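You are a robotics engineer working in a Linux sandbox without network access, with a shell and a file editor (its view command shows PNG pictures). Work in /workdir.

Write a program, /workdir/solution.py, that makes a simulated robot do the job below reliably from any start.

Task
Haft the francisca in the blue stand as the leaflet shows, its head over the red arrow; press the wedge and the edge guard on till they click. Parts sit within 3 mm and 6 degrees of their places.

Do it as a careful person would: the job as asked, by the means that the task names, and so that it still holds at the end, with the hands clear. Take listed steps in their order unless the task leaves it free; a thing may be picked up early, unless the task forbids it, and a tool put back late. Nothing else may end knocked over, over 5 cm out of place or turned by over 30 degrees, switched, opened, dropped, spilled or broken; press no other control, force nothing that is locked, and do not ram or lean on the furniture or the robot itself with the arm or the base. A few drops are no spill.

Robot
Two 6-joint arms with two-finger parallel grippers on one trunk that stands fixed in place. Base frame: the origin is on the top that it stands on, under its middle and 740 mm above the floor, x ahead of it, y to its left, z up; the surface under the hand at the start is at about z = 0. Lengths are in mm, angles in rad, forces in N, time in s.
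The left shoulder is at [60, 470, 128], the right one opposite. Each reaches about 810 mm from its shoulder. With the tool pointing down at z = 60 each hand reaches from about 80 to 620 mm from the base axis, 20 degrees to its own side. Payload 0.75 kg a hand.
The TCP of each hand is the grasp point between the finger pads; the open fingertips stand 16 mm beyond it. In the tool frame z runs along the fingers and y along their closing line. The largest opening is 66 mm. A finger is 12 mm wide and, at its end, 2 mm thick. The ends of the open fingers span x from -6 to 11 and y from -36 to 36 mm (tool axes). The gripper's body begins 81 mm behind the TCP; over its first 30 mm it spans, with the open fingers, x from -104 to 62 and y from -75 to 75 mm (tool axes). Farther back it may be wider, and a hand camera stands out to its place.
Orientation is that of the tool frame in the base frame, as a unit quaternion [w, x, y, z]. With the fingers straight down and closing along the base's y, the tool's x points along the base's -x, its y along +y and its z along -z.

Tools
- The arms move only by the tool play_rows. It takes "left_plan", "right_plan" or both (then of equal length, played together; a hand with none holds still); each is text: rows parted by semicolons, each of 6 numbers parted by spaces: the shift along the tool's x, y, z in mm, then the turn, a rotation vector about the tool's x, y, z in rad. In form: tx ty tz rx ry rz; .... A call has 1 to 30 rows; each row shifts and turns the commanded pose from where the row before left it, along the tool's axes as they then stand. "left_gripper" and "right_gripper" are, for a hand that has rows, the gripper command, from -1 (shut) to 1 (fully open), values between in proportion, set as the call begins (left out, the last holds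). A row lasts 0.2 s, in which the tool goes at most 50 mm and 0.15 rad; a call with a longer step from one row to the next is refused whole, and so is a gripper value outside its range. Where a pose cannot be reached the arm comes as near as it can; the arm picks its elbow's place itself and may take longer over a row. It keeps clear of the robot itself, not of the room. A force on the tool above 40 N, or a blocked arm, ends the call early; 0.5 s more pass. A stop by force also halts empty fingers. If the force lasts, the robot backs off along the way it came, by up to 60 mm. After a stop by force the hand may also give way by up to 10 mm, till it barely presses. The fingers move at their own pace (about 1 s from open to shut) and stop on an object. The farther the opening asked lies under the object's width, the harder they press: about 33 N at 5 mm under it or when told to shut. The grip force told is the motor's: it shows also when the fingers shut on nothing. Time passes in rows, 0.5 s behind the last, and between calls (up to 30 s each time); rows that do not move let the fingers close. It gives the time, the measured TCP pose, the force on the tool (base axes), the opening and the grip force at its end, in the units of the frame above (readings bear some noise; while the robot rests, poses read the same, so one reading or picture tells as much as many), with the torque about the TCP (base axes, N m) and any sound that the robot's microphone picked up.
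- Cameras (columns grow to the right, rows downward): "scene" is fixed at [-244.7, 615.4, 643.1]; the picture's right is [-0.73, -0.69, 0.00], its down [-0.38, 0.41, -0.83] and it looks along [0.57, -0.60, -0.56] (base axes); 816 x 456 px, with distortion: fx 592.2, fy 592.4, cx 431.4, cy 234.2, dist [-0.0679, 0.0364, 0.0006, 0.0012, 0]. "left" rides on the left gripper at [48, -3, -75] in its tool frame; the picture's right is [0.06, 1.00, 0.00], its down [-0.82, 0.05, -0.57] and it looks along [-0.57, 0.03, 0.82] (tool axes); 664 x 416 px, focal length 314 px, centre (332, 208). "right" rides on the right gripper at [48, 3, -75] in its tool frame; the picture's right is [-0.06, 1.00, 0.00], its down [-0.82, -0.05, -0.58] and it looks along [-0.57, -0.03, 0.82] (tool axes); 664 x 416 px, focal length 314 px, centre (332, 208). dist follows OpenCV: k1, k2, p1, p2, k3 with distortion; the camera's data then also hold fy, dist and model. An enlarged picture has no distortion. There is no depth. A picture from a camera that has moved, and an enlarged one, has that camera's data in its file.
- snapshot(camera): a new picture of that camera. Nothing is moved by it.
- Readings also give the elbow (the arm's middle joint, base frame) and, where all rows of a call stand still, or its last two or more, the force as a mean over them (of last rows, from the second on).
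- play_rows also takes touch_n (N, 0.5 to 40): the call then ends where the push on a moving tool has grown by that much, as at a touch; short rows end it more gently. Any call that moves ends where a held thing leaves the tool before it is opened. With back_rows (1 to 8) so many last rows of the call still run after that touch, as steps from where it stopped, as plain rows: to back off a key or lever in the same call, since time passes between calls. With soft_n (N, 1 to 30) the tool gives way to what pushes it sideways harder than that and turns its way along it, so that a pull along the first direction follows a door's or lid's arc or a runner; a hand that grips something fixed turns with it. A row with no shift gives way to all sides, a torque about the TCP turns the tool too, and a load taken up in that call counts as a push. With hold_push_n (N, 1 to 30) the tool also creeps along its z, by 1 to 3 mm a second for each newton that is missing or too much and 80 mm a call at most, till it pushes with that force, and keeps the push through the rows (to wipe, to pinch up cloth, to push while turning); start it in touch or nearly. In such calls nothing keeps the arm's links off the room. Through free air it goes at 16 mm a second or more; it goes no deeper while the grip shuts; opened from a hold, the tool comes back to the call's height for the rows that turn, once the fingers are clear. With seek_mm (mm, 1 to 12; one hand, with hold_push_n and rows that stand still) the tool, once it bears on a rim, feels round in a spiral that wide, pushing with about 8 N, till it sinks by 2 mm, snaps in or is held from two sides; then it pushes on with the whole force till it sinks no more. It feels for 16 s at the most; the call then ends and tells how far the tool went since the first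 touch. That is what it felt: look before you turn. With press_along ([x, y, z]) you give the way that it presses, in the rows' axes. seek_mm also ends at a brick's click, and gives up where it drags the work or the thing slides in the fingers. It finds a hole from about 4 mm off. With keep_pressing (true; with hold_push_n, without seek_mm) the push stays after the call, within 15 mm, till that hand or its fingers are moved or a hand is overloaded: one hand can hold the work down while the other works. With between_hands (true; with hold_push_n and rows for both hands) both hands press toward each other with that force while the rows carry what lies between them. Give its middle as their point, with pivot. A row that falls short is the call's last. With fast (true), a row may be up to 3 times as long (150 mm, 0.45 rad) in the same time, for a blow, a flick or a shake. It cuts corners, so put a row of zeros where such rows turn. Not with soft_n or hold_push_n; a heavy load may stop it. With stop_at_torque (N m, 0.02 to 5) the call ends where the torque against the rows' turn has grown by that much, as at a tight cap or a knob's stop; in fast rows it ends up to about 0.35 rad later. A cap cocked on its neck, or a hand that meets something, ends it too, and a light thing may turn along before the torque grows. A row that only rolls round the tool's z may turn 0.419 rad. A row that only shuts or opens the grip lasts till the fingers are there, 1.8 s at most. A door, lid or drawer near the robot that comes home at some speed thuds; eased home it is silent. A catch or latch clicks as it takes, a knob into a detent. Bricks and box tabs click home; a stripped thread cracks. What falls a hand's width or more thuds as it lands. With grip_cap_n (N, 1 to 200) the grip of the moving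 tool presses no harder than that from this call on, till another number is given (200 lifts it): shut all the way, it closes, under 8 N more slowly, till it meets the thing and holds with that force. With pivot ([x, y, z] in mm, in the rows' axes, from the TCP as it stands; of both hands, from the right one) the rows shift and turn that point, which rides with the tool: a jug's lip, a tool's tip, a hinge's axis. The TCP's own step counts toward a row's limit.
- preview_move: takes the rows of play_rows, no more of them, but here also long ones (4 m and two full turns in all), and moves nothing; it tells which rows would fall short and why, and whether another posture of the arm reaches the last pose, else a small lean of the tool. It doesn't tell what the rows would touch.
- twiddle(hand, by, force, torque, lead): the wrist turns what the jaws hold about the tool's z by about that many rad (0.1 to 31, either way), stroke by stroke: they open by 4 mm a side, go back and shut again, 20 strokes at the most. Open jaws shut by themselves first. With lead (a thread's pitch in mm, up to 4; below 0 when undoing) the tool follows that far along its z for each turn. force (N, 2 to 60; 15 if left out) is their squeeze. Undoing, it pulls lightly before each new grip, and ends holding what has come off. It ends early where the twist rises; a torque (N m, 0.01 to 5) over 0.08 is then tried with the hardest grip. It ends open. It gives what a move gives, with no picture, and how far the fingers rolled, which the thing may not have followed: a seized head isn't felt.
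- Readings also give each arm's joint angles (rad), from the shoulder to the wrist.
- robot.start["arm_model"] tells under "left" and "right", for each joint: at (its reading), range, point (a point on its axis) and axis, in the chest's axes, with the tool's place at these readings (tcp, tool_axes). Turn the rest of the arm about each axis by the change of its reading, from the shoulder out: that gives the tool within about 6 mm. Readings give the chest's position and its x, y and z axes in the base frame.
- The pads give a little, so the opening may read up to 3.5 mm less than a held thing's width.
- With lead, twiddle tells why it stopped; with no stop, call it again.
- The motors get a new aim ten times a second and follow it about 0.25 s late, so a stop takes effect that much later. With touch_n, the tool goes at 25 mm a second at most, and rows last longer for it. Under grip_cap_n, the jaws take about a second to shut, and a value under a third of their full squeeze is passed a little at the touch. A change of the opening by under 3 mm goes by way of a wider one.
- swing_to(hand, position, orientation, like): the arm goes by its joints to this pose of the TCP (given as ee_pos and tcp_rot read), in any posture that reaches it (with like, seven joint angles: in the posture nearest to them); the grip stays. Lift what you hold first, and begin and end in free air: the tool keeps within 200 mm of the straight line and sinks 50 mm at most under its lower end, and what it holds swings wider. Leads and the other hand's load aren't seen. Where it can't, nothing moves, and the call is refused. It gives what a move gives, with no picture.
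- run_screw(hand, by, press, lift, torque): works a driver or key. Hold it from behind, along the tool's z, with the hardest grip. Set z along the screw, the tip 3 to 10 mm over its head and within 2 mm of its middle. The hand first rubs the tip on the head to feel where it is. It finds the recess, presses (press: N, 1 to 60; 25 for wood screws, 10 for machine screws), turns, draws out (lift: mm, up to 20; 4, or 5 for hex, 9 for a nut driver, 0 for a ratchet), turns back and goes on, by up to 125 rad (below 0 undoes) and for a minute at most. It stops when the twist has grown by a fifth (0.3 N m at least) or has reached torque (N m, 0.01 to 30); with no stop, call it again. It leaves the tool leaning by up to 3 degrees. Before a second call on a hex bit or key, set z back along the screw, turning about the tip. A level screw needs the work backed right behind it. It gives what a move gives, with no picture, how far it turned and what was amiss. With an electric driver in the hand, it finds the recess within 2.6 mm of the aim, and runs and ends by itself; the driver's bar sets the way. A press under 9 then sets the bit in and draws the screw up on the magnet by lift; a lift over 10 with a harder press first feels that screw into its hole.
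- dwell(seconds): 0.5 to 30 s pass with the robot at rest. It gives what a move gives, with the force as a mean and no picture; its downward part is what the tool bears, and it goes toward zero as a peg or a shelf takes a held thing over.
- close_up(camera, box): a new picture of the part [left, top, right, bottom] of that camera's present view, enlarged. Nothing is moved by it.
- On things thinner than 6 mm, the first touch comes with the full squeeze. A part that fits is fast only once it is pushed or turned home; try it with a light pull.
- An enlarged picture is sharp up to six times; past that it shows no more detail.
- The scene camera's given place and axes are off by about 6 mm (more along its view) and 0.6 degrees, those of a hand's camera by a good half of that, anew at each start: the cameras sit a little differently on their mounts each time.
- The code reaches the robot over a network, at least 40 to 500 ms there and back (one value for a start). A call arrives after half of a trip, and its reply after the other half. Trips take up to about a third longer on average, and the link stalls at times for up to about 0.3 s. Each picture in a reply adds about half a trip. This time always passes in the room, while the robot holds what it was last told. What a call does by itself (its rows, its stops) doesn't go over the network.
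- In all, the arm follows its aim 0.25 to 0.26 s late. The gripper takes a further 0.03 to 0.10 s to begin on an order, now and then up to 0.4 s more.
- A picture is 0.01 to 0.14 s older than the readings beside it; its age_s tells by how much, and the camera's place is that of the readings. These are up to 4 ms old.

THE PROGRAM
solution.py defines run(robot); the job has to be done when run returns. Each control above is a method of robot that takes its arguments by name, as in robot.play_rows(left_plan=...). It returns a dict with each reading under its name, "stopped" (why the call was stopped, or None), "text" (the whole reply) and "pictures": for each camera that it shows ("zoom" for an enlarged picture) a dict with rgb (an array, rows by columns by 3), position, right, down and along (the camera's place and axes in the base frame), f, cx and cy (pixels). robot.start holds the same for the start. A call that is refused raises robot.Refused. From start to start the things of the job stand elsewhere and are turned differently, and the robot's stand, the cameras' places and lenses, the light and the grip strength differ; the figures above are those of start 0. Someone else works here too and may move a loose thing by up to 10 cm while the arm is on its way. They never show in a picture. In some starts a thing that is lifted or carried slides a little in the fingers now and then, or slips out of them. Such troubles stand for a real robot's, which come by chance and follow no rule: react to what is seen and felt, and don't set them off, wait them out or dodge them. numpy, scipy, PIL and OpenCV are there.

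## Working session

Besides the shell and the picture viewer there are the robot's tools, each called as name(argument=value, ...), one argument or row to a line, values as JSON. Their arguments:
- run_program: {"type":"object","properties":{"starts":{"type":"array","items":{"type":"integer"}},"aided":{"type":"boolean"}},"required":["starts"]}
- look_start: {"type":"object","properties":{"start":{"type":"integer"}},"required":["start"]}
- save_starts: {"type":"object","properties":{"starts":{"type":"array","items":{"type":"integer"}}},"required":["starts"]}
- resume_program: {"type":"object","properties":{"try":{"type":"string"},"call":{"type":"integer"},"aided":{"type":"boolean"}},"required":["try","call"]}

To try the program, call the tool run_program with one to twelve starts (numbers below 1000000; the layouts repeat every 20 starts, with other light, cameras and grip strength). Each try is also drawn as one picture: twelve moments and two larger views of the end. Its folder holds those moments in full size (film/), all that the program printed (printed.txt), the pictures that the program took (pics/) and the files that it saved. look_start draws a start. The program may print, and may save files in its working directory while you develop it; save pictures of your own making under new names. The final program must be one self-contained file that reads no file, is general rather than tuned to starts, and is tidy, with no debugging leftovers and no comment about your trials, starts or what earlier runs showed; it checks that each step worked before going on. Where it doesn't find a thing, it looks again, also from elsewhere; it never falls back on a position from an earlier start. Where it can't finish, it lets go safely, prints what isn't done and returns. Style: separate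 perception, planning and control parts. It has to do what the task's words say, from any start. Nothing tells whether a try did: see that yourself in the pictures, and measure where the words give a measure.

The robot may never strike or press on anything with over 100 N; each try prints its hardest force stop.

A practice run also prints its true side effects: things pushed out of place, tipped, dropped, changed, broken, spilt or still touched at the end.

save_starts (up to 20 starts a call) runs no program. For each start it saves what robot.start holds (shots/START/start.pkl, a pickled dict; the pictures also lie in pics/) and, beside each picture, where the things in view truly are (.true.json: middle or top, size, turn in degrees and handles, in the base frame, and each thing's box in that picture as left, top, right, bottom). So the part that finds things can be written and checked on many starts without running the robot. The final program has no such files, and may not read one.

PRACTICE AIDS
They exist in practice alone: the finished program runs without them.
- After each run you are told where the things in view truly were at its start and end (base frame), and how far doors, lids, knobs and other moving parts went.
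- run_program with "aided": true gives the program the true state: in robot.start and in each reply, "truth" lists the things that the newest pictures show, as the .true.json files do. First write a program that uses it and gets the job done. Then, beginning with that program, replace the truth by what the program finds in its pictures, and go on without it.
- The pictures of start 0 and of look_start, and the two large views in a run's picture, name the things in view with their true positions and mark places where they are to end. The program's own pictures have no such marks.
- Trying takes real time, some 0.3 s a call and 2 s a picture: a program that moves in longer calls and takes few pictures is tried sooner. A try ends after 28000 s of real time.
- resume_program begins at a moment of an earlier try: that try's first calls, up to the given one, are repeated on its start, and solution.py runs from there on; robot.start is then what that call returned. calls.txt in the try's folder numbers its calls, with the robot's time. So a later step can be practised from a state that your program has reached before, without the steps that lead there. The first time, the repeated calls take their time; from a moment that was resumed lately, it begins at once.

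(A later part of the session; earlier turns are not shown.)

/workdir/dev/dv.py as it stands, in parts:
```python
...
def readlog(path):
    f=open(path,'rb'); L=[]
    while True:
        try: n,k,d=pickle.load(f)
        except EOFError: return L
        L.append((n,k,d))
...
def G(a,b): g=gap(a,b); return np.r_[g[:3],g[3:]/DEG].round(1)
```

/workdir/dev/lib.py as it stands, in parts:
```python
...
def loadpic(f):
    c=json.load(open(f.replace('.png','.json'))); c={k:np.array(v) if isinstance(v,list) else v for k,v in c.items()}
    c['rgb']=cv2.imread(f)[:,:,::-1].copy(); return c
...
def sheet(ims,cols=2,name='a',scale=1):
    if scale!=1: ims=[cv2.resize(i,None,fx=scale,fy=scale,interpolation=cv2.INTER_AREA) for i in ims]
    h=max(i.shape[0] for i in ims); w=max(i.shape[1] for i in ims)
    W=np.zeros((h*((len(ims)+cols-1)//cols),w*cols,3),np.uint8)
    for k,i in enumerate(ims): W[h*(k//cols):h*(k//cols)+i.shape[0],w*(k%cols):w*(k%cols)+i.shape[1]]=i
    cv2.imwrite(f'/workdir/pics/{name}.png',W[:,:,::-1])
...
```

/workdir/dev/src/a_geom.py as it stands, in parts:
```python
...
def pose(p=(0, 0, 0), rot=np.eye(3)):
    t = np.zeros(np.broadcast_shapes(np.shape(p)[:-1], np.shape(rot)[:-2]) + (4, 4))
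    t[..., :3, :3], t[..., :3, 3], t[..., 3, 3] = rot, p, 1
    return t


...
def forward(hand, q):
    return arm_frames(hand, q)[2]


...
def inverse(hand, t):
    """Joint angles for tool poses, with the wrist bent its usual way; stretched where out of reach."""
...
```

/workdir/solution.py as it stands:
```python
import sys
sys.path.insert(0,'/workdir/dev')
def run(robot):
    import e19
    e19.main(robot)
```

```bash
cd /workdir; cat dev/src/e_world.py dev/src/f_eyes.py dev/src/g_plan.py
```

```text
# ======================================================================================
# What is known of the robot and the room
# ======================================================================================

class Calibration:
    """How a hand truly stands for its joint readings: a Kalman filter on its offsets.

    The state holds six joint offsets, the offset of the arm's base, that of the tool,
    and an offset of the tool that holds only near the posture at which it was seen.
    """

    SPREAD = np.r_[np.array([1.0, 1.0, 1.0, 2.5, 2.0, 3.0]) * DEG,
                   [5.0] * 3, [0.4 * DEG] * 3, [0.4] * 3, [0.3 * DEG] * 3, [0.8] * 3, [0.25 * DEG] * 3]

    def __init__(self, side):
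        self.side, self.mean, self.cov = side, np.zeros(24), np.diag(self.SPREAD ** 2)

    def frames(self):
        shoulder = pose(SHOULDER[self.side])
        return step(shoulder, self.mean[6:12]) @ inv(shoulder), step(pose(), self.mean[12:18] + self.mean[18:])

    def tool(self, q):
        base, tool = self.frames()
        return base @ forward(self.side, q + self.mean[:6]) @ tool

    def joints(self, t):
        base, tool = self.frames()
        return inverse(self.side, inv(base) @ t @ inv(tool)) - self.mean[:6]

    def slopes(self, q):
        t = self.tool(q)
        base = np.eye(6)
        base[:3, 3:] = cross(np.eye(3), t[:3, 3] - SHOULDER[self.side]).T
        own = np.kron(np.eye(2), t[:3, :3].T)
        return np.hstack([own @ jacobian(self.side, q + self.mean[:6]), own @ base, np.eye(6), np.eye(6)])

    def node(self, node, q):
        """Sets a node to the tool's pose, with its uncertainty."""
        slopes = self.slopes(q)
        node.t = node.prior = self.tool(q)
        node.info = np.linalg.inv(slopes @ self.cov @ slopes.T)

    def learn(self, node, q, covariance):
        """Takes over what a fit has made of the tool's node."""
        gain = self.cov @ self.slopes(q).T @ node.info
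        self.mean = self.mean + gain @ gap(node.prior, node.t)
        self.cov = self.cov - gain @ (np.linalg.inv(node.info) - covariance) @ gain.T
        self.node(node, q)

    def travel(self, way, spread=1.0):
        """Lets the local offset fade over a way of the joints (rad)."""
        keep = np.r_[np.ones(18), np.full(6, np.exp(-way / 0.6))]
        self.mean = self.mean * keep
        self.cov = self.cov * np.outer(keep, keep) + np.diag((1 - keep ** 2) * (spread * self.SPREAD) ** 2)


class ArmState:
    """An arm as it stands now: joint readings, true tool pose, opening, and what it holds."""

    def __init__(self, side, reading):
        self.side, self.calibration, self.held, self.q = side, Calibration(side), None, None
        self.node, self.fingers = Node(pose()), [Node(pose()), Node(pose())]
        self.links = [Node(pose()), Node(pose()), self.node]
        self.tips = [Body(mesh, self.node, finger) for mesh, finger in zip(FINGER_TIPS, self.fingers)]
        self.roots = [Body(mesh, self.node, finger) for mesh, finger in zip(FINGER_ROOTS, self.fingers)]
        self.bodies = [Body(mesh, link) for mesh, link in zip(LINK_MESHES, self.links)]
        self.update(reading)
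        self.mount = Node(inv(forward(side, self.q)) @ camera_pose(reading["pictures"][side]), 3, 0.3)

    def update(self, reading):
        w, x, y, z = reading[self.side + "_tcp_rot"]
        q = inverse(self.side, pose(reading[self.side + "_ee_pos"], Rotation.from_quat([x, y, z, w]).as_matrix()))
        if self.q is not None:
            self.calibration.travel(np.abs(q - self.q).max(), 2.5 if self.held and self.held.kind == "head" else 1.0)
        self.q, self.width = q, float(reading[self.side + "_gripper_width"])
        self.force = np.array(reading[self.side + "_force"], float)
        self.calibration.node(self.node, q)
        self.links[0].t, self.links[1].t, _ = arm_frames(self.side, self.posture)
        for finger, sign in zip(self.fingers, (1, -1)):
            finger.t = pose((0, sign * self.width / 2, 0))

    @property
    def t(self):
        return self.node.t

    @property
    def posture(self):
        """The joint angles at which a flawless arm would have its tool where this one's is."""
        return inverse(self.side, self.t)

    def solids(self):
        half = self.width / 2 + 24
        fingers = [Solid(-26, 32, -half, half, -81, -30), Solid(-12, 16, -half + 6, half - 6, -30, 16)]
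        return [solid.moved(link.t) for link, solids in zip(self.links + [self.node], LINK_SOLIDS + (fingers,))
                for solid in solids]


class Part(Body):
    """One of the loose things. Its pose hangs from the room, a hand or the part that carries it."""

    def __init__(self, kind, name=None):
        self.kind, self.name, self.node = kind, name or kind, Node(pose())
        super().__init__(MESHES[kind], self.node)
        self.known, self.fitted = False, False

    def put(self, t, parents=(), mm=1.0, deg=1.0):
        """Sets the part's pose in the room, from now on riding with the parents."""
        self.chain, self.known = [*parents, self.node], True
        self.node.t = inv(chain_pose(parents)) @ t
        self.node.expect(self.node.t, mm, deg)

    def solids(self, t=None):
        return [solid.moved(self.t if t is None else t) for solid in SOLIDS[self.kind]]


class World:
    def __init__(self, reading):
        self.arms = {side: ArmState(side, reading) for side in HANDS}
        self.scene = Node(camera_pose(reading["pictures"]["scene"]), 8, 0.7)
        self.stand, self.leaflet = Node(pose()), None
        self.fixtures = [Body(mesh, self.stand) for mesh in FIXTURES.values()]
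        self.trunk = Body(TRUNK_MESH)
        self.haft, self.grip, self.collar, self.head, self.wedge, self.guard = (
            Part(kind) for kind in ("haft", "grip", "collar", "head", "wedge", "guard"))
        self.rings = [Part("ring"), Part("ring")]
        self.parts = [self.haft, *self.rings, self.grip, self.collar, self.head, self.wedge, self.guard]

    def known_parts(self, but=()):
        return [part for part in self.parts if part.known and part not in but]

    def fixed_solids(self):
        leaflet = [solid.moved(self.leaflet.t) for solid in LEAFLET_SOLIDS] if self.leaflet else []
        return [TABLE, *WALLS, *TRUNK, *ARM_BASES, *leaflet, *(solid.moved(self.stand.t) for solid in FIXTURE_SOLIDS)]

    def solids(self, but=()):
        return self.fixed_solids() + [solid for part in self.known_parts(but) for solid in part.solids()]

    def blockers(self, camera):
        """What may stand in a camera's sight, other than the things of the job."""
        found = [self.trunk] + ([self.leaflet] if self.leaflet else [])
        for side, arm in self.arms.items():
            found += arm.tips + arm.roots + (arm.bodies[:2] if side == camera else arm.bodies)
        return found


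def camera_pose(picture):
    u, _, v = np.linalg.svd(np.c_[picture["right"], picture["down"], picture["along"]])
    return pose(picture["position"], u @ v)


# ======================================================================================
# Perception: taking pictures and measuring in them
# ======================================================================================

class Eyes:
    def __init__(self, robot, world):
        self.robot, self.world = robot, world

    def chain(self, camera):
        arm = self.world.arms.get(camera)
        return [arm.node, arm.mount] if arm else [self.world.scene]

    def view(self, camera, picture=None):
        picture = picture or self.robot.snapshot(camera=camera)["pictures"][camera]
        return View(picture, self.chain(camera), self.world.blockers(camera))

    def zoom(self, camera, points, border=15.0):
        """An enlarged view of these points with a border (mm) round them."""
        lens = self.robot.start["pictures"][camera]
        size = np.array(lens["rgb"].shape[1::-1])
        local = apply(inv(chain_pose(self.chain(camera))), points)
        pixels = local[:, :2] / np.maximum(local[:, 2:], 10) * lens["f"] + [lens["cx"], lens["cy"]]
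        span = np.ptp(pixels, axis=0) + 2 * border * lens["f"] / max(local[:, 2].mean(), 10)
        half = size / 2 * np.clip((span / size).max(), 1 / 5, 1)
        middle = np.clip((pixels.min(0) + pixels.max(0)) / 2, half, size - half)
        corners = [int(v) for v in (*(middle - half), *(middle + half))]
        return self.view(camera, self.robot.close_up(camera=camera, box=corners)["pictures"]["zoom"])

    def learn(self, fit):
        """Takes what a fit says of the hands into their calibration."""
        for arm in self.world.arms.values():
            if arm.node in fit.free:
                arm.calibration.learn(arm.node, arm.q, fit.covariance(arm.node))

    def find_mount(self, side, view):
        """Finds how a hand's camera sits from where its finger tips show."""
        arm = self.world.arms[side]
        shift, _, _ = best_shift(view, arm.tips, 30)
        arm.mount.t = step(arm.mount.t, np.r_[-shift / view.f * 80, 0, 0, 0, 0])
        Fit([view], arm.tips, [arm.mount], (4, 2, 1))

    def locate_hand(self, side, view):
        """Finds a hand's true pose from the fixtures in its camera's view."""
        arm, fixtures = self.world.arms[side], self.world.fixtures
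        doubt = np.sqrt(np.diag(np.linalg.inv(arm.node.info))[3:].max())
        for span in ([3 * doubt] if doubt > 0.6 * DEG else []) + [2 * DEG]:
            rolls = np.arange(-span, span, 1.5 * DEG) if span > 2 * DEG else [0.0]
            shift, roll, _ = best_shift(view, fixtures, view.f * span * 1.1, rolls, self.world.known_parts())
            turn = view.t[:3, :3] @ [shift[1] / view.f, -shift[0] / view.f, -roll]
            arm.node.t = turned(arm.node.t, turn, view.t[:3, 3])
        fit = Fit([view], fixtures, [arm.node], (10, 5, 2.5, 1.5), self.world.known_parts())
        good = fit.support() > 0.45 and fit.seen() > 100
        if good:
            self.learn(fit)
        arm.calibration.node(arm.node, arm.q)
        return good, fit


# ======================================================================================
# Planning
# ======================================================================================

def finger_points():
    """Points on the finger at +y, as it stands when shut."""
    sections = [(16, -1, 8.8, 0, 1.3), (-34, -16, 19.3, 3.4, 21.7), (-49, -26, 32, 2.5, 26), (-81, -22, 25, 2.5, 26)]
    z, *limits = np.array(sections[::-1]).T
    points = []
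    for at in (16, 12, 8, 3, -2, -8, -14, -21, -28, -35, -42, -49, -59, -70):
        x0, x1, y0, y1 = (np.interp(at, z, limit) for limit in limits)
        points += [(x, y, at) for x in np.linspace(x0, x1, 3 if at > -25 else 4) for y in (y0, y1)]
    return np.array(points)


FINGER_POINTS = finger_points()
LINK_POINTS = [np.vstack([solid.surface(spacing) for solid in solids])
               for solids, spacing in ((UPPER_ARM_SOLIDS[1:], 45), (FOREARM_SOLIDS, 40), (GRIPPER_SOLIDS, 19))]
PART_POINTS = {kind: np.vstack([solid.surface(10) for solid in solids]) for kind, solids in SOLIDS.items()}
FAR = 30.0


def distances(points, solids, far=FAR):
    """Each point's least distance from the solids, up to far."""
    flat = points.reshape(-1, 3)
    least = np.full(len(flat), far)
    columns, low, high = np.ascontiguousarray(flat.T), flat.min(0), flat.max(0)
    for solid in solids:
        reach = np.abs(solid.t[:3, :3]) @ solid.half + far
        a, b = solid.t[:3, 3] - reach, solid.t[:3, 3] + reach
        if (a < high).all() and (b > low).all():
            near = np.nonzero((columns[2] < b[2]) & (columns[1] > a[1]) & (columns[1] < b[1])
                              & (columns[0] > a[0]) & (columns[0] < b[0]) & (columns[2] > a[2]))[0]
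            least[near] = np.minimum(least[near], solid.distance(flat[near]))
    return least.reshape(points.shape[:-1])


def clearance(points, solids, far=FAR):
    return distances(points, solids, far).min(-1)


def hand_clearance(tools, opening, solids, fine=False):
    """The room left round a hand. In fine work a little room at the finger tips counts for more."""
    finger = FINGER_POINTS + np.multiply.outer(opening, Y / 2)[..., None, :]
    gain = np.interp(FINGER_POINTS[:, 2], [-30, 12], [1.2, 4]) if fine else 1.0
    room = np.minimum(*((distances(apply(tools, finger * [1, s, 1]), solids) * gain).min(-1) for s in (1, -1)))
    return np.minimum(room, clearance(apply(tools, LINK_POINTS[2]), solids, FAR + 3) - 3)


def arm_clearance(side, q, opening, solids, load=None, fine=False):
    """The room left round a whole arm, with the points of its load (tool axes), in these postures."""
    upper, fore, tool = arm_frames(side, q)
    links = np.concatenate([apply(upper, LINK_POINTS[0]), apply(fore, LINK_POINTS[1])], -2)
    room = np.minimum(hand_clearance(tool, opening, solids, fine), clearance(links, solids, FAR + 5) - 5)
    front = LINK_POINTS[2][LINK_POINTS[2][:, 2] > -150]
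    if load is not None:
        room = np.minimum(room, clearance(apply(tool, load), solids))
        front = np.vstack([front, load[::4]])
    own = np.minimum(clearance(apply(inv(fore) @ tool, front), FOREARM_SOLIDS[:2]) * 3,
                     clearance(apply(inv(upper) @ tool, front), UPPER_ARM_SOLIDS))
    return np.where(joint_room(q) < 0, -FAR, np.minimum(room, own))


def line(a, b, spacing=10.0):
    """Poses on the straight way from a to b, both included."""
    turn = log_rot(a[:3, :3].T @ b[:3, :3])
    count = int(max(np.linalg.norm(b[:3, 3] - a[:3, 3]), 200 * np.linalg.norm(turn)) / spacing) + 2
    return np.array([pose(a[:3, 3] + s * (b[:3, 3] - a[:3, 3]), a[:3, :3] @ exp_rot(s * turn))
                     for s in np.linspace(0, 1, count)])


def joint_line(a, b, spacing=0.05):
    return np.linspace(a, b, int(np.abs((b - a) * [1, 1, 0.8, 0.5, 0.5, 0.4]).max() / spacing) + 2)


def smooth(q):
    """Whether the joints follow a row of near poses without a leap or a limit."""
    return joint_room(q).min() >= 0 and np.abs(np.diff(q, axis=0)).max(initial=0) < 0.22


class Router:
    """Finds a way of one arm, in its joints, that keeps clear of the solids."""

    def __init__(self, side, opening, solids, load=None):
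        self.room = functools.partial(arm_clearance, side, opening=opening, solids=solids, load=load)
        self.side, self.random = side, np.random.default_rng(0)

    def free(self, a, b):
        """Whether a leg keeps the margin, which shrinks to the room that there is at the way's ends."""
        q = joint_line(a, b)
        need = np.min([room - 1 + 60 * np.abs(q - end).max(1) for end, room in self.ends], 0)
        return bool((self.room(q) >= np.minimum(need, self.margin)).all())

    def route(self, start, goal):
        start = np.clip(start, JOINT_LOW, JOINT_HIGH)
        self.ends = list(zip((start, goal), self.room(np.array([start, goal]))))
        for self.margin in (27.0, 16.0):
            corners = [start, goal] if self.free(start, goal) else self.search(start, goal)
            if corners:
                corners = self.shorten(corners)
                return np.vstack([joint_line(a, b) for a, b in zip(corners, corners[1:])])
        return None

    def search(self, start, goal):
        """Grows a tree from either end, at first by lifting and backing the hand, till they meet."""
        trees = [[[start]], [[goal]]]
        hints = [(k, inverse(self.side, shifted(t, up * Z - back * t[:3, 2])))
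                 for up, back in ((90, 0), (40, 70), (180, 40), (0, 120), (260, 0))
                 for k, t in enumerate(forward(self.side, np.array([start, goal])))]
        for n in range(400):
            k, q = hints[n] if n < len(hints) else (n % 2, None)
            branch = trees[k][0]
            if q is None:
                branch = trees[k][self.random.integers(len(trees[k]))]
                q = branch[-1] + self.random.normal(size=6) * [0.35, 0.3, 0.35, 0.7, 0.5, 0.7]
            q = np.clip(q, JOINT_LOW, JOINT_HIGH)
            if self.room(q[None])[0] < self.margin or not self.free(branch[-1], q):
                continue
            trees[k].append(branch + [q])
            for other in sorted(trees[1 - k], key=lambda path: np.abs(path[-1] - q).sum())[:3]:
                if self.free(q, other[-1]):
                    return (trees[k][-1] + other[::-1])[::1 - 2 * k]
        return None

    def shorten(self, corners):
        kept, i = [corners[0]], 0
        while i < len(corners) - 1:
            i = next(j for j in range(len(corners) - 1, i, -1) if j == i + 1 or self.free(corners[i], corners[j]))
            kept.append(corners[i])
        return kept
```

```bash
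cd /workdir; cat dev/src/h_grasp.py dev/src/k_control.py; cat dev/lib.py dev/dv.py dev/mk.sh
```

```text
PAD = np.array([3.5, 0.0, 8.0])
BACK_OFF, LIFT, LEAST_ROOM = 50.0, 70.0, 6.0


def pinches(kind):
    """Where the pads may hold a part: point, closing direction, width, how deep in the jaws, cost."""
    if kind == "head":
        return ([((x, 0, 28), Y, 17.9 - 0.124 * x, deep, abs(x - 44) / 15 + (6 - deep) / 10)
                 for x in (44, 50, 56) for deep in (0, 3, 6)] + [((40, 0, 25), Z, 26, deep, 2.0) for deep in (-4, 0)])
    if kind == "wedge":
        return ([((0, 0, 37), Y, 6.3, 0, 0.0)]
                + [((0, y, 36), X, 20, -3, 1.0) for y in (-3, 3)])
    if kind == "guard":
        return ([((x, 0, z), Y, 14.8, 0, abs(x) / 15 + z / 10) for x in (-20, 0, 20) for z in (0, 5)]
                + [((x, y, 0), Z, 27.6, 0, 2.0 + abs(x) / 15) for x in (-20, 0, 20) for y in (-4, 4)])
    a, b = MESHES[kind].high[:2] if kind != "haft" else (15, 10.9)
    spots = {"haft": [(z, 8, abs(z - 150) / 40) for z in (120, 150, 180)],
             "ring": [(s * z, 0, (z - 4.5) / 2) for z in (4.5, 6, 8) for s in (1, -1)],
             "collar": [(z, 2, abs(z) / 12) for z in (-9, -3, 3, 9)],
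             "grip": [(z, 5, abs(z) / 30) for z in (-36, -18, 0, 18, 36)]}[kind]
    return [((0, 0, z), rot_z(turn)[:, 0], 2 * np.hypot(a * np.cos(turn), b * np.sin(turn)), deep,
             cost + 0.8 * np.sin(2 * turn) ** 2 + 0.2 * np.cos(turn) ** 2)
            for turn in np.arange(12) * 15 * DEG for z, deep, cost in spots]


@functools.cache
def grasps(kind):
    """Tool poses in a part's frame at which it can be held, with their widths and costs."""
    quarter = np.array([0, 12, 24, 34, 45, 57, 68, 80])
    angles = np.unique(np.r_[quarter, 180 - quarter, 180 + quarter, 360 - quarter, 90, 270] % 360) * DEG
    tools, widths, costs = [], [], []
    for point, closing, width, deep, cost in pinches(kind):
        for y in (closing, -closing):
            x = Z if abs(y[2]) < 0.9 else X
            tools.append(pose(point, np.c_[x, y, cross(x, y)] @ rot_y(angles)) @ pose(deep * Z - PAD))
            widths += [width] * len(angles)
            costs += [cost] * len(angles)
    tools, widths, costs = np.vstack(tools), np.array(widths), np.array(costs)
    fits = hand_clearance(tools, widths + 7, SOLIDS[kind]) > 1.5
    return tools[fits], widths[fits], costs[fits]


def crowding(room):
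    """The cost of working with this much room."""
    return np.where(room < LEAST_ROOM, np.inf, np.maximum(18 - room, 0) / 6)


def awkwardness(q):
    return np.where(joint_room(q) < 0, np.inf, np.maximum(0.25 - joint_room(q), 0) * 4)


class Placing:
    """The poses that a part passes on its way home, the first in free air, and the solids round them."""

    def __init__(self, way, solids):
        self.way, self.solids = np.array(way), solids


class Carry:
    """A hand, its grasp of a part and the way in which it sets the part down."""

    def __init__(self, side, grasp, width, opening, way, cost):
        self.side, self.grasp, self.width, self.opening, self.way, self.cost = side, grasp, width, opening, way, cost


def screen(side, tools, opening, solids):
    """The cost of each tool pose taken by itself."""
    q = inverse(side, tools)
    cost = awkwardness(q)
    able = np.isfinite(cost)
    if able.any():
        cost[able] += crowding(hand_clearance(tools[able], opening[able], solids, True))
    return cost


def way_cost(side, corners, opening, solids):
    """The cost of the tool's straight ways from corner to corner."""
    q = inverse(side, np.vstack([line(a, b, 12) for a, b in zip(corners, corners[1:])]))
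    if not smooth(q):
        return np.inf
    return awkwardness(q).max() + crowding(arm_clearance(side, q, opening, solids, fine=True).min())


def pick_corners(tool):
    return [tool @ pose(-BACK_OFF * Z), tool, shifted(tool, LIFT * Z)]


def place_corners(way, grasp):
    return [*(way @ grasp), way[-1] @ grasp @ pose(-BACK_OFF * Z)]


def plan_carry(kind, start, solids, placing, sides=HANDS):
    """The best hand and grasp that both pick a part up at start and place it, or None."""
    tools, widths, costs = grasps(kind)
    options = []
    for side, symmetry in itertools.product(sides, SYMMETRIES[kind]):
        way = placing.way @ symmetry
        cost = costs + sum(awkwardness(inverse(side, t @ tools)) for t in (start, way[0], way[-1]))
        cost[(start @ tools)[:, 2, 2] > -0.1] = np.inf
        k = np.nonzero(np.isfinite(cost))[0]
        for t, around in ((way[-1], placing.solids), (start, solids)):
            room = screen(side, t @ tools[k], widths[k] + 10, around)
            cost[k] += room
            k = k[np.isfinite(room)]
        options += [(cost[i], side, i, way) for i in k]
    best = None
    for rough, side, i, way in sorted(options, key=lambda option: option[0])[:60]:
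        if best and rough > best.cost + 0.5:
            break
        picks = [(way_cost(side, pick_corners(start @ tools[i]), widths[i] + more, solids) + extra, widths[i] + more)
                 for more, extra in ((22, 0.0), (11, 0.7))]
        cost = costs[i] + min(picks)[0] + way_cost(side, place_corners(way, tools[i]), widths[i] + 10, placing.solids)
        if cost < (best.cost if best else np.inf):
            best = Carry(side, tools[i], widths[i], min(picks)[1], way, cost)
    return best


def camera_tools(arm, target, ranges, pitches, headings):
    """Tool poses from which a hand's camera has the target a little above the finger tips' line."""
    rots = tool_rot(*np.array(list(itertools.product(headings, pitches))).T)
    sight = arm.mount.t[:3, :3] @ unit([0, -0.2, 1])
    return np.vstack([pose(target - rots @ (arm.mount.t[:3, 3] + r * sight), rots) for r in ranges])


def viewpoints(arm, target, solids, sights, across=None, ranges=(190, 240, 300), pitches=range(35, 101, 13)):
    """Tool poses for looking at a target, best first: clear, with the sights in view, and across a line."""
    side = arm.side
    tools = camera_tools(arm, target, ranges, np.array(pitches) * DEG, np.arange(-180, 180, 15) * DEG)
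    q = inverse(side, tools)
    tools, q = tools[joint_room(q) > 0.05], q[joint_room(q) > 0.05]
    if not len(q):
        return []
    room = arm_clearance(side, q, OPEN, solids)
    tools, q, room = tools[room > 18], q[room > 18], room[room > 18]
    if not len(q):
        return []
    eyes = (tools @ arm.mount.t)[:, :3, 3]
    rays = np.array(sights)[None] - eyes[:, None]
    along = eyes[:, None, None] + rays[:, :, None] * np.linspace(0.2, 0.85, 14)[:, None]
    cost = 4 * (clearance(along, solids) < 3).mean(1) + (FAR - room) / 12 + np.linalg.norm(target - eyes, axis=1) / 300
    cost += awkwardness(q) + 0.1 * np.abs(q - arm.posture).sum(1)
    if across is not None:
        cost += 3 * ((target - eyes) @ unit(across) / np.linalg.norm(target - eyes, axis=1)) ** 2
    return list(tools[np.argsort(cost)])


# ======================================================================================
# Control
# ======================================================================================

class Trouble(Exception):
    """A step did not work."""


class Arm:
    """Drives one arm so that its tool truly gets where it is sent, in spite of sag and friction."""

    def __init__(self, robot, world, side):
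        self.robot, self.world, self.side, self.state = robot, world, side, world.arms[side]
        self.sag = np.array([0, -0.8, -0.5, 0, 0, 0]) * DEG
        self.friction = np.array([0.27, 0.58, 0.6, 0.22, 0.22, 0.27]) * DEG
        self.aim, self.aim_known, self.heard = self.state.q + self.sag, False, ""

    def note(self, reply):
        for state in self.world.arms.values():
            state.update(reply)
        self.heard += " ".join(row for row in reply["text"].split("\n") if "sound" in row or "heard" in row)
        return reply

    def anchor(self):
        """Tells the robot the commanded pose outright, which a stop leaves known only roughly."""
        if not self.aim_known:
            t, q = forward(self.side, self.aim), self.aim
            x, y, z, w = Rotation.from_matrix(t[:3, :3]).as_quat()
            self.note(self.robot.swing_to(hand=self.side, position=t[:3, 3].tolist(), orientation=[w, x, y, z],
                                          like=[*q[:2].tolist(), 0.0, *q[2:].tolist()]))
            self.aim_known = True

    def play(self, aims, speed=40.0, **options):
        """Sends joint aims as rows of at most this length. Returns why the arm stopped, or None."""
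        dense = np.vstack([joint_line(a, b, 0.01)[1:] for a, b in zip([self.aim, *aims], aims)])
        tools = forward(self.side, np.vstack([self.aim, dense]))
        shifts = np.linalg.norm(np.diff(tools[:, :3, 3], axis=0), axis=1)
        turns = Rotation.from_matrix(np.swapaxes(tools[:-1, :3, :3], 1, 2) @ tools[1:, :3, :3]).magnitude()
        way = np.cumsum(np.maximum(shifts / speed, turns / min(0.11, speed / 250)))
        marks = np.unique(np.r_[np.searchsorted(way, np.arange(1, way[-1])), len(way) - 1])
        for first in range(0, len(marks), 30):
            q = np.vstack([self.aim, dense[marks[first:first + 30]]])
            t = forward(self.side, q)
            rows = ";".join(" ".join("%.5f" % v for v in gap(a, b)) for a, b in zip(t, t[1:]))
            reply = self.note(self.robot.play_rows(**{self.side + "_plan": rows}, **options))
            self.aim = q[-1]
            if reply["stopped"]:
                self.aim, self.aim_known = self.state.q + self.sag, False
                return reply["stopped"]
        return None

    def follow(self, tools, free=True, force=None, **options):
        """Takes the tool through true poses. In free air the sag is learnt from where it ends."""
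        q = self.state.calibration.joints(np.asarray(tools))
        lead = np.clip(np.diff(np.vstack([self.state.q, q]), axis=0) / (0.12 * DEG), -1, 1)
        stopped = self.play(q + self.sag + lead * self.friction, **options)
        if free and not stopped:
            short = (np.abs(lead[-1]) > 0.7) * np.clip(q[-1] - self.state.q, -2 * DEG, 2 * DEG)
            self.sag += short * [0.3, 0.6, 0.6, 0.4, 0.4, 0.3]
            self.friction = np.clip(self.friction + 0.08 * short * lead[-1], 0.1 * DEG, DEG)
        return stopped

    def settle(self, t, mm=0.9, tries=4):
        """Corrects the tool's pose till it is this near to t."""
        for _ in range(tries):
            shift, turn = distance(self.state.t, t)
            if shift < mm and turn < mm * DEG:
                return
            if self.follow([t]):
                raise Trouble("the %s arm is blocked" % self.side)

    def slide(self, t, **options):
        """Moves the tool straight to t."""
        return self.follow(line(self.state.t, t)[1:], **options)

    def grip(self, opening):
        command = float(np.clip(2 * opening / OPEN - 1, -1, 1))
        self.note(self.robot.play_rows(**{self.side + "_plan": "0 0 0 0 0 0", self.side + "_gripper": command}))

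    def obstacles(self):
        return self.world.solids(but=[self.state.held]) + self.world.arms[OTHER[self.side]].solids()

    def travel(self, t):
        """Takes the tool to t by a way that is clear of all things."""
        state, held = self.state, self.state.held
        load = apply(held.node.t, PART_POINTS[held.kind]) if held else None
        q = Router(self.side, state.width, self.obstacles(), load).route(state.posture, inverse(self.side, t))
        if q is None:
            raise Trouble("the %s arm finds no clear way" % self.side)
        self.anchor()
        stopped = self.follow(forward(self.side, q[1:]), speed=22.0 if held else 36.0)
        if stopped:
            raise Trouble(stopped)
"""dev loader: executes the source parts in one namespace"""
import glob,os,json,pickle,sys
_d=os.path.dirname(os.path.abspath(__file__))
for _f in sorted(glob.glob(_d+'/src/*.py')):
    exec(compile(open(_f).read(),_f,'exec'),globals())
np.set_printoptions(suppress=True,precision=2,linewidth=200)
def loadpic(f):
    c=json.load(open(f.replace('.png','.json'))); c={k:np.array(v) if isinstance(v,list) else v for k,v in c.items()}
    c['rgb']=cv2.imread(f)[:,:,::-1].copy(); return c
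def campose(c):
    u,_,vt=np.linalg.svd(np.c_[c['right'],c['down'],c['along']]); return pose(c['position'],u@vt)
def overlay(view,bodies,others=(),up=1,gamma=0.7,count=900):
    im=(255*(view.rgb/255.)**gamma).astype(np.uint8)
    im=cv2.resize(im,None,fx=up,fy=up,interpolation=cv2.INTER_CUBIC)
    tri=view.triangles(dict.fromkeys([*bodies,*others,*view.blockers]))
    for b in bodies:
        if not view.may_show(b): continue
        p,n,_=edge_points(view,b,tri,count)
        for u,v in (view.pixels(p)+.5)*up-.5: im[int(round(v)),int(round(u))]=(0,255,0) 
    return im
def sheet(ims,cols=2,name='a',scale=1):
    if scale!=1: ims=[cv2.resize(i,None,fx=scale,fy=scale,interpolation=cv2.INTER_AREA) for i in ims]
    h=max(i.shape[0] for i in ims); w=max(i.shape[1] for i in ims)
    W=np.zeros((h*((len(ims)+cols-1)//cols),w*cols,3),np.uint8)
    for k,i in enumerate(ims): W[h*(k//cols):h*(k//cols)+i.shape[0],w*(k%cols):w*(k%cols)+i.shape[1]]=i
    cv2.imwrite(f'/workdir/pics/{name}.png',W[:,:,::-1])
def truth(s):
    return json.load(open(f'/workdir/shots/{s%20}/pics/000_scene.true.json'))['things']
"""dev helpers"""
from lib import *
import lib,time
KIND={'haft':'haft','ring':'ring','grip':'grip','collar':'collar','head':'head','wedge':'wedge','guard':'guard'}
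def from_truth(w,T):
    h=[t for t in T if 'haft' in t['name']][0]['centre']; w.stand.t=pose(np.array(h)+[120,26,-25])
    for k in PLACES: getattr(w,k).put(w.stand.t@PLACES[k],mm=2,deg=4)
    rings=list(w.rings)
    for t in T:
        k=t['name'].split()[-1]
        if k=='leaflet': w.leaflet=Body(LEAFLET,Node(pose(t['centre'][:2]+[0],rot_z(t['yaw']*DEG))))
        elif k not in PLACES:
            p=rings.pop(0) if k=='ring' else getattr(w,k); p.put(pose(t['centre'],rot_z(t['yaw']*DEG)@rot_x(t['tilt']*DEG)),mm=2,deg=4)
class Rec:
    """records calls for replay"""
    def __init__(s,robot):
        s.r=robot; s.start=robot.start; s.Refused=robot.Refused; s.f=open('log.pkl','wb'); s.n=0; s.put('start',{},robot.start)
    def put(s,n,k,r):
        d=dict(r); d['pictures']={c:{**{a:b for a,b in p.items() if a!='rgb'},'png':cv2.imencode('.png',p['rgb'])[1]} for c,p in d.get('pictures',{}).items()}
        pickle.dump((n,k,d),s.f); s.f.flush(); s.last=r
    def __getattr__(s,n):
        def f(**k):
            r=getattr(s.r,n)(**k); s.n+=1; s.put(n,k,r); return r
        return f
def readlog(path):
    f=open(path,'rb'); L=[]
    while True:
        try: n,k,d=pickle.load(f)
        except EOFError: return L
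        L.append((n,k,d))
def withrgb(d):
    d=dict(d); d['pictures']={c:{**p,'rgb':cv2.imdecode(p['png'],1)} for c,p in d['pictures'].items()}; return d
def save(name,im): cv2.imwrite(name+'.png',im[:,:,::-1])
def P(t): return np.r_[t[:3,3].round(1)]
def G(a,b): g=gap(a,b); return np.r_[g[:3],g[3:]/DEG].round(1)
#!/bin/bash
cat > /workdir/solution.py <<EOT
import sys
sys.path.insert(0,'/workdir/dev')
def run(robot):
    import $1
    $1.main(robot)
EOT
```

```bash
cd /workdir; cat dev/xp.py; cat dev/e19.py; cat dev/t15.py dev/t16.py
```

```text
from dv import *
class XP:
    def __init__(s,robot,state=None):
        s.r=Rec(robot); s.k=0
        if state: s.w,aims=pickle.load(open(state,'rb'))
        else: s.w=World(robot.start); from_truth(s.w,robot.start['truth'])
        w=s.w; s.e=Eyes(s.r,w); s.a={h:Arm(s.r,w,h) for h in HANDS}
        if state:
            s.r.start=pickle.load(open('/workdir/shots/17/start.pkl','rb'))
            for h in HANDS: s.a[h].sag,s.a[h].aim,s.a[h].aim_known=aims[h]
    def save(s,name):
        pickle.dump((s.w,{h:(a.sag,a.aim,a.aim_known) for h,a in s.a.items()}),open(name,'wb')); print('saved',name,'call',s.r.n)
    def show(s,name,views,bodies):
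        ims=[overlay(v,bodies,s.w.known_parts()+s.w.fixtures,count=250) for v in views]; s.k+=1
        h=max(i.shape[0] for i in ims); save('o%02d_%s'%(s.k,name),np.hstack([np.pad(i,((0,h-i.shape[0]),(0,0),(0,0))) for i in ims]))
    def park(s,h): s.a[h].travel(pose((230,-SIDE[h]*400,330),tool_rot(SIDE[h]*20*DEG,80*DEG)))
    def calibrate(s):
        w=s.w
        for h in HANDS: s.e.find_mount(h,s.e.view(h,s.r.start['pictures'][h]))
        for h in HANDS: s.park(h)
        c=w.stand.t[:3,3]
        for h in HANDS:
            for hd,pt,dy in ((60,95,0),(15,70,0),(100,60,0),(60,100,-SIDE[h]*150)):
                tg=c+[-20,dy,0]; T=camera_tools(w.arms[h],tg,(330,280,240),[pt*DEG],[SIDE[h]*hd*DEG])
                ok=arm_clearance(h,inverse(h,T),66.,s.a[h].obstacles())>25
                if not ok.any(): print('skip view',h,hd); continue
                s.a[h].travel(T[ok][0]); t0=w.arms[h].t; v=s.e.view(h); good,f=s.e.locate_hand(h,v); print(h,good,round(f.support(),2),G(t0,w.arms[h].t))
            s.park(h)
    def pick(s,p,c):
        a=s.a[c.side]; st=a.state; w=s.w
        a.travel(pick_corners(p.t@c.grasp)[0]); a.grip(c.opening); v=s.e.view(c.side); t0=p.t
        p.put(p.t,mm=3,deg=6); f=Fit([v],w.fixtures+[p],[st.node,p.node],(5,3,1.5),w.known_parts()); s.e.learn(f); print('pre',p.kind,round(f.support(p),2),G(t0,p.t)); s.show('pre_'+p.kind,[v],[p]+w.fixtures)
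        T=p.t@c.grasp; a.slide(T@pose(-10*Z),speed=15); a.slide(T,speed=10); a.settle(T); print(' at',G(T,st.t)); a.grip(0); print(' width',st.width,'want',round(c.width,1),G(T,st.t))
        p.put(p.t,[st.node],2,4); st.held=p; a.slide(shifted(st.t,LIFT*Z),speed=15)
        v=s.e.view(c.side); t0=p.t; f=Fit([v],[p],[p.node],(5,3,1.5)); print(' held',round(f.support(p),2),G(t0,p.t),st.width); s.show('held_'+p.kind,[v],[p])
    def observer(s,c,target,sights):
        w=s.w; o=OTHER[c.side]; ghosts=[]
        for t in place_corners(c.way,c.grasp):
            fr=arm_frames(c.side,inverse(c.side,t)); ghosts+=[x.moved(f) for f,L in zip(fr,LINK_SOLIDS) for x in L]
        eye=(c.way[0]@c.grasp@w.arms[c.side].mount.t)[:3,3]
        T=viewpoints(w.arms[o],target,w.solids([w.arms[c.side].held])+ghosts,sights,target-eye)[0]; s.a[o].travel(T); return o
    def measure(s,p,side,refs,free,pts,name,wide=True):
        w=s.w; o=OTHER[side]; V=[s.e.view(side),s.e.zoom(o,pts,25)]+([s.e.view(o)] if wide else [])
        t0=p.t; p.node.expect(p.node.t,1.5,2); N=[w.arms[side].node,w.arms[o].node,p.node]+free; B=[p]+refs+w.arms[side].tips
        f=Fit(V,B,N,(5,3,1.5,1),w.known_parts()); s.e.learn(f); print(' meas',name,[round(f.support(b),2) for b in [p]+refs[:1]],G(t0,p.t)); s.show(name,V,B)
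    def truth(s,cam='scene'):
        r=s.r.snapshot(camera=cam); print('  T:',' | '.join('%s %s y%d t%d'%(t['name'].split()[-1],t['centre'],t['yaw'],t['tilt']) for t in r['truth'] if t['centre'][2]>30 and t['name']!='leaflet'))
from xp import *
def main(robot):
    x=XP(robot); w=x.w; rng=np.random.default_rng(1)
    for h in HANDS: x.a[h].anchor(); x.a[h].slide(shifted(w.arms[h].t,(345-w.arms[h].t[2,3])*Z))
    for h in HANDS: x.park(h)
    for h in HANDS:
        a=x.a[h]; n=0
        while n<9:
            T=pose((rng.uniform(120,480),-SIDE[h]*rng.uniform(-80,420),rng.uniform(90,350)),tool_rot(SIDE[h]*rng.uniform(10,100)*DEG,rng.uniform(20,95)*DEG)); q=inverse(h,T)
            if arm_clearance(h,q[None],66.,a.obstacles()+[Solid(0,700,-600,600,0,50)])[0]<29 or joint_room(q)<.1 or T[2,3]<170 and T[2,2]>-.6: continue
            try: a.travel(shifted(T,30*Z))
            except Trouble as e: continue
            n+=1
            for k in range(3):
                s=rng.choice([-1,1],6)
                for sg in (1,-1):
                    aim=q+a.sag+sg*s*np.array([1.3,1.6,1.6,1.5,1.5,1.5])*DEG
                    if k<2 or sg>0: a.play([aim],speed=rng.choice([8,30]))
        x.park(h)
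from dv import *
import sys
def replay(log,state=None):
    L=readlog(log); cmd={}
    if state:
        w,aims=pickle.load(open(state,'rb')); cmd={h:forward(h,aims[h][1]) for h in HANDS if aims[h][2]}
    out=[]; prev={}
    for i,(n,k,d) in enumerate(L):
        for h in HANDS:
            if h+'_ee_pos' not in d: continue
            a,x,y,z=d[h+'_tcp_rot']; t=pose(d[h+'_ee_pos'],Rotation.from_quat([x,y,z,a]).as_matrix()); q=inverse(h,t)
            if n=='swing_to' and k['hand']==h:
                a,x,y,z=k['orientation']; cmd[h]=pose(k['position'],Rotation.from_quat([x,y,z,a]).as_matrix())
            elif n=='play_rows' and h+'_plan' in k and h in cmd:
                A=[inverse(h,cmd[h])]
                for r in k[h+'_plan'].split(';'): cmd[h]=step(cmd[h],np.array(r.split(),float)); A.append(inverse(h,cmd[h]))
                if d['stopped'] or 'hold_push_n' in k: del cmd[h]
                else: out.append(dict(i=i,h=h,q=q,q0=prev[h],A=np.array(A),F=np.array(d[h+'_force']),M=np.array(d[h+'_moment']),w=d[h+'_gripper_width'],g=d[h+'_grasp_force']))
            prev[h]=q
    return out
if __name__=='__main__':
    for o in replay('../runs/014_start17/log.pkl','../runs/013_start17/s_held.pkl'):
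        if o['h']!='right': continue
        J=jacobian('right',o['q']); tau=J[:3].T@o['F']/1000+J[3:].T@o['M']
        print('%2d'%o['i'],'daim',(o['A'][-1]-o['A'][0])/DEG,'dq',(o['q']-o['q0'])/DEG,'err',(o['A'][-1]-o['q'])/DEG,'tau',tau)
from t15 import *
R='../runs/'
sets={17:[('007_start17',None,0),('008_start17',None,0),('009_start17',None,0),('010_start17','009_start17/s3.pkl',0),('011_start17','010_start17/s_grip_b.pkl',0),('014_start17','013_start17/s_held.pkl',1)],
11:[('007_start11',None,0),('008_start11',None,0)],19:[('007_start19',None,0),('008_start19',None,0)]}
def levers(h,q):
    J=jacobian(h,q); t=forward(h,q); up,fo,_=arm_frames(h,q)
    def lev(p): return J[2]+cross(J[3:].T,p-t[:3,3])[:,2]
    e=lev(fo[:3,3]); e[2:]=0; wv=lev(t[:3,3]-200*t[:3,2]); wv[3:]=0
    return -e/300,-wv/300,-J[2]/300
for s,runs in sets.items():
    D=[]
    for r,st,ld in runs:
        for o in replay(R+r+'/log.pkl',st and R+st): o['load']=ld*(o['g']>10); D.append(o)
    for h in HANDS:
      for j in range(6):
        A=[];b=[]
        for o in D:
            if o['h']!=h or o['q'][2]<0.72: continue
            d=np.diff(o['A'][:,j]); last=d[-1]
            k=len(d)-1; tot=0
            while k>=0 and d[k]*last>0: tot+=d[k]; k-=1
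            if abs(tot)<2.2*DEG or abs(o['q'][j]-o['q0'][j])<.7*DEG: continue
            e,wv,t=[x[j] for x in levers(h,o['q'])]; g=0.6*wv+0.4*t+0.35*e if j<3 else t; sg=np.sign(last)
            A.append([1,g,sg,sg*abs(g),o['load']*t]); b.append((o['A'][-1][j]-o['q'][j])/DEG)
        A=np.array(A);b=np.array(b)
        if len(b)<6: continue
        th=np.linalg.solve(A.T@A+np.diag([.01,.05,.01,.05,.01]),A.T@b); r=A@th-b
        print(s,h[0],j,len(b),th,'rms',round(1.48*np.median(abs(r)),2),round(abs(r).max(),2),'g',np.round([A[:,1].min(),A[:,1].max()],1))
```

```bash
cd /workdir/dev; python - <<'E'
import re
s=open('t16.py').read()
s=re.sub(r"sets=\{.*?\]\}\n", "sets={17:[('025_start17',None,0),('009_start17',None,0),('010_start17','009_start17/s3.pkl',0),('011_start17','010_start17/s_grip_b.pkl',0),('014_start17','013_start17/s_held.pkl',1)],3:[('025_start3',None,0)],8:[('025_start8',None,0)]}\n", s, flags=re.S)
open('t16.py','w').write(s)
E
python t16.py
```

```text
17 l 0 56 [-0.01  0.    0.28  0.    0.  ] rms 0.14 0.68 g [-0. -0.]
17 l 1 72 [ 0.16 -0.78  0.19  0.27  0.  ] rms 0.2 0.67 g [0. 2.]
17 l 2 81 [-0.18 -0.41  0.35  0.16  0.  ] rms 0.26 0.89 g [0.5 1.2]
17 l 3 63 [ 0.03 -0.84  0.12  0.33  0.  ] rms 0.18 0.53 g [-0.6  0.6]
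17 l 4 82 [ 0.02 -0.33  0.11  0.13  0.  ] rms 0.22 0.54 g [-0.6  0.5]
17 l 5 73 [-0.07  0.    0.35 -0.    0.  ] rms 0.29 0.86 g [-0.  0.]
17 r 0 53 [-0.01  0.    0.3   0.    0.  ] rms 0.2 0.61 g [-0. -0.]
17 r 1 58 [ 0.06 -0.66  0.08  0.38 -0.51] rms 0.17 0.42 g [0.4 2.1]
17 r 2 74 [-0.5  -0.09  1.14 -0.63 -0.11] rms 0.3 0.71 g [0.8 1.2]
17 r 3 60 [-0.01 -0.9   0.25 -0.07 -1.6 ] rms 0.22 0.71 g [-0.6  0.6]
17 r 4 67 [-0.03 -0.35  0.1   0.26 -1.31] rms 0.22 0.47 g [-0.4  0.4]
17 r 5 67 [-0.01  0.    0.34 -0.   -0.  ] rms 0.29 0.7 g [-0.  0.]
3 l 0 36 [0.07 0.   0.32 0.   0.  ] rms 0.18 0.41 g [-0. -0.]
3 l 1 41 [-0.06 -0.59  0.16  0.3   0.  ] rms 0.17 0.69 g [0. 2.]
3 l 2 46 [-0.28 -0.32  0.35  0.16  0.  ] rms 0.22 0.75 g [0.7 1.2]
3 l 3 43 [-0.01 -0.75  0.06  0.37  0.  ] rms 0.21 0.8 g [-0.6  0.4]
3 l 4 45 [ 0.09 -0.34  0.09  0.22  0.  ] rms 0.24 0.51 g [-0.3  0.5]
3 l 5 41 [ 0.09  0.    0.24 -0.    0.  ] rms 0.28 0.99 g [-0.  0.]
3 r 0 36 [-0.13  0.    0.22  0.    0.  ] rms 0.18 0.67 g [-0. -0.]
3 r 1 40 [ 0.21 -0.73  0.08  0.35  0.  ] rms 0.17 0.39 g [0.4 1.9]
3 r 2 49 [-1.23  0.58  0.68 -0.18  0.  ] rms 0.21 0.47 g [0.9 1.2]
3 r 3 40 [ 0.08 -0.69  0.16  0.33  0.  ] rms 0.2 0.5 g [-0.4  0.6]
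3 r 4 45 [ 0.01 -0.4   0.22 -0.15  0.  ] rms 0.19 0.29 g [-0.1  0.4]
3 r 5 47 [-0.08 -0.    0.3   0.    0.  ] rms 0.31 0.97 g [-0.  0.]
8 l 0 36 [0.06 0.   0.42 0.   0.  ] rms 0.21 0.93 g [-0. -0.]
8 l 1 41 [ 0.12 -0.68  0.12  0.35  0.  ] rms 0.13 0.46 g [0. 2.]
8 l 2 45 [-0.18 -0.41  1.03 -0.55  0.  ] rms 0.24 0.81 g [0.7 1.2]
8 l 3 42 [-0.02 -0.86  0.05  0.43  0.  ] rms 0.18 0.67 g [-0.6  0.4]
8 l 4 45 [-0.   -0.44  0.1   0.1   0.  ] rms 0.25 0.54 g [-0.3  0.5]
8 l 5 41 [0.01 0.   0.41 0.   0.  ] rms 0.3 0.86 g [-0.  0.]
8 r 0 36 [0.01 0.   0.24 0.   0.  ] rms 0.19 0.59 g [-0. -0.]
8 r 1 38 [ 0.09 -0.61  0.12  0.31  0.  ] rms 0.14 0.3 g [0.4 1.9]
8 r 2 48 [-0.36 -0.34 -0.27  0.79  0.  ] rms 0.3 0.64 g [0.9 1.2]
8 r 3 41 [-0.03 -0.73  0.16  0.31  0.  ] rms 0.16 0.81 g [-0.4  0.6]
8 r 4 44 [-0.07 -0.33  0.17  0.12  0.  ] rms 0.23 0.41 g [-0.1  0.4]
8 r 5 47 [-0.03 -0.    0.31  0.    0.  ] rms 0.23 0.87 g [-0.  0.]
```

```bash
cd /workdir/dev; cat > t18.py <<'E'
from dv import *
for run in ('025_start17','025_start3'):
  L=readlog('../runs/%s/log.pkl'%run)
  for h in HANDS:
    D=[];E=[];C=[]
    for n,k,d in L:
        if h+'_ee_pos' not in d: continue
        a,x,y,z=d[h+'_tcp_rot']; t=pose(d[h+'_ee_pos'],Rotation.from_quat([x,y,z,a]).as_matrix()); q=inverse(h,t)
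        j=np.array(d[h+'_joint angles'])[[0,1,3,4,5,6]]
        D.append((j-q)/DEG); E.append(G(forward(h,j),t))
        if n=='play_rows' and h+'_plan' not in k: C.append(np.r_[j/DEG,t[:3,3]])
    D=np.array(D);E=np.array(E)
    print(run,h,'mean',D.mean(0),'std',D.std(0)); print('   pose diff',E.mean(0),E.std(0)); print('   idle',np.array(C)[3:9])
E
python t18.py
```

```text
025_start17 left mean [ 0.08  0.08 -0.11 -0.04  0.05 -0.02] std [0.09 0.04 0.05 0.07 0.07 0.08]
   pose diff [ 0.14  0.05  0.12  0.04 -0.03 -0.09] [0.24 0.31 0.31 0.07 0.06 0.08]
   idle [[ 23.61 -36.5  102.1   -0.8  103.3    3.61 227.   400.1  332.3 ]
 [ 23.61 -36.5  102.22  -0.8  103.3    3.61 226.9  400.1  332.3 ]
 [ 23.61 -36.5  102.22  -0.8  103.3    3.61 226.9  400.1  332.2 ]
 [ 23.61 -36.5  102.22  -0.8  103.3    3.61 226.8  400.1  332.1 ]
 [ 23.61 -36.61 102.22  -0.8  103.3    3.61 226.8  400.1  332.  ]
 [ 23.61 -36.61 102.22  -0.8  103.3    3.61 226.7  400.2  331.9 ]]
025_start17 right mean [-0.01  0.09 -0.14 -0.02  0.06 -0.07] std [0.08 0.04 0.06 0.09 0.07 0.1 ]
   pose diff [ 0.17  0.14  0.17 -0.02 -0.03  0.05] [0.26 0.35 0.39 0.07 0.06 0.08]
   idle [[  22.29  -35.18  102.5    -0.52  104.51    2.41  228.1  -402.6   325.9 ]
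 [  22.29  -35.18  102.5    -0.52  104.51    2.41  227.9  -402.6   325.5 ]
 [  22.29  -35.18  102.5    -0.52  104.51    2.41  227.9  -402.7   325.4 ]
 [  22.29  -35.29  102.5    -0.52  104.51    2.41  227.9  -402.7   325.3 ]
 [  22.29  -35.29  102.62   -0.52  104.51    2.41  227.8  -402.7   325.3 ]
 [  22.29  -35.29  102.62   -0.52  104.51    2.41  227.8  -402.8   325.2 ]]
025_start3 left mean [-0.    0.1  -0.14 -0.03  0.08 -0.03] std [0.06 0.06 0.1  0.08 0.09 0.09]
   pose diff [ 0.19 -0.08  0.13  0.01 -0.06 -0.03] [0.26 0.34 0.32 0.07 0.06 0.07]
   idle [[ 23.61 -36.38 102.5   -0.8  103.08   2.98 227.4  400.   330.1 ]
 [ 23.61 -36.5  102.5   -0.8  103.08   2.98 227.4  400.   330.1 ]
 [ 23.61 -36.5  102.62  -0.8  103.08   2.98 227.4  400.1  330.  ]
 [ 23.61 -36.5  102.62  -0.8  103.08   2.98 227.3  400.1  329.9 ]
 [ 23.61 -36.5  102.62  -0.8  103.08   2.98 227.3  400.1  329.9 ]
 [ 23.61 -36.5  102.62  -0.8  103.08   2.98 227.2  400.1  329.7 ]]
025_start3 right mean [-0.02  0.1  -0.13  0.05  0.07 -0.07] std [0.06 0.05 0.05 0.09 0.07 0.11]
   pose diff [ 0.17 -0.11  0.08  0.03 -0.06  0.07] [0.31 0.34 0.35 0.07 0.08 0.06]
   idle [[  23.61  -36.5   102.1    -0.69  103.71    3.5   225.4  -400.5   332.2 ]
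 [  23.61  -36.5   102.1    -0.69  103.71    3.5   225.4  -400.5   332.1 ]
 [  23.38  -36.61  102.22   -0.69  103.71    3.21  225.5  -400.9   332.  ]
 [  23.38  -36.61  102.22   -0.69  103.71    3.21  225.5  -400.9   332.  ]
 [  23.38  -36.61  102.22   -0.69  103.71    3.21  225.6  -401.    331.9 ]
 [  23.38  -36.61  102.22   -0.69  103.71    3.21  225.6  -401.    331.8 ]]
```

```bash
cd /workdir/dev; python - <<'E'
from lib import *
ims=[loadpic(f'/workdir/shots/{s}/pics/000_scene.png')['rgb'] for s in range(20)]
sheet(ims,4,'a',0.6)
E
```

```text
(no output)
```

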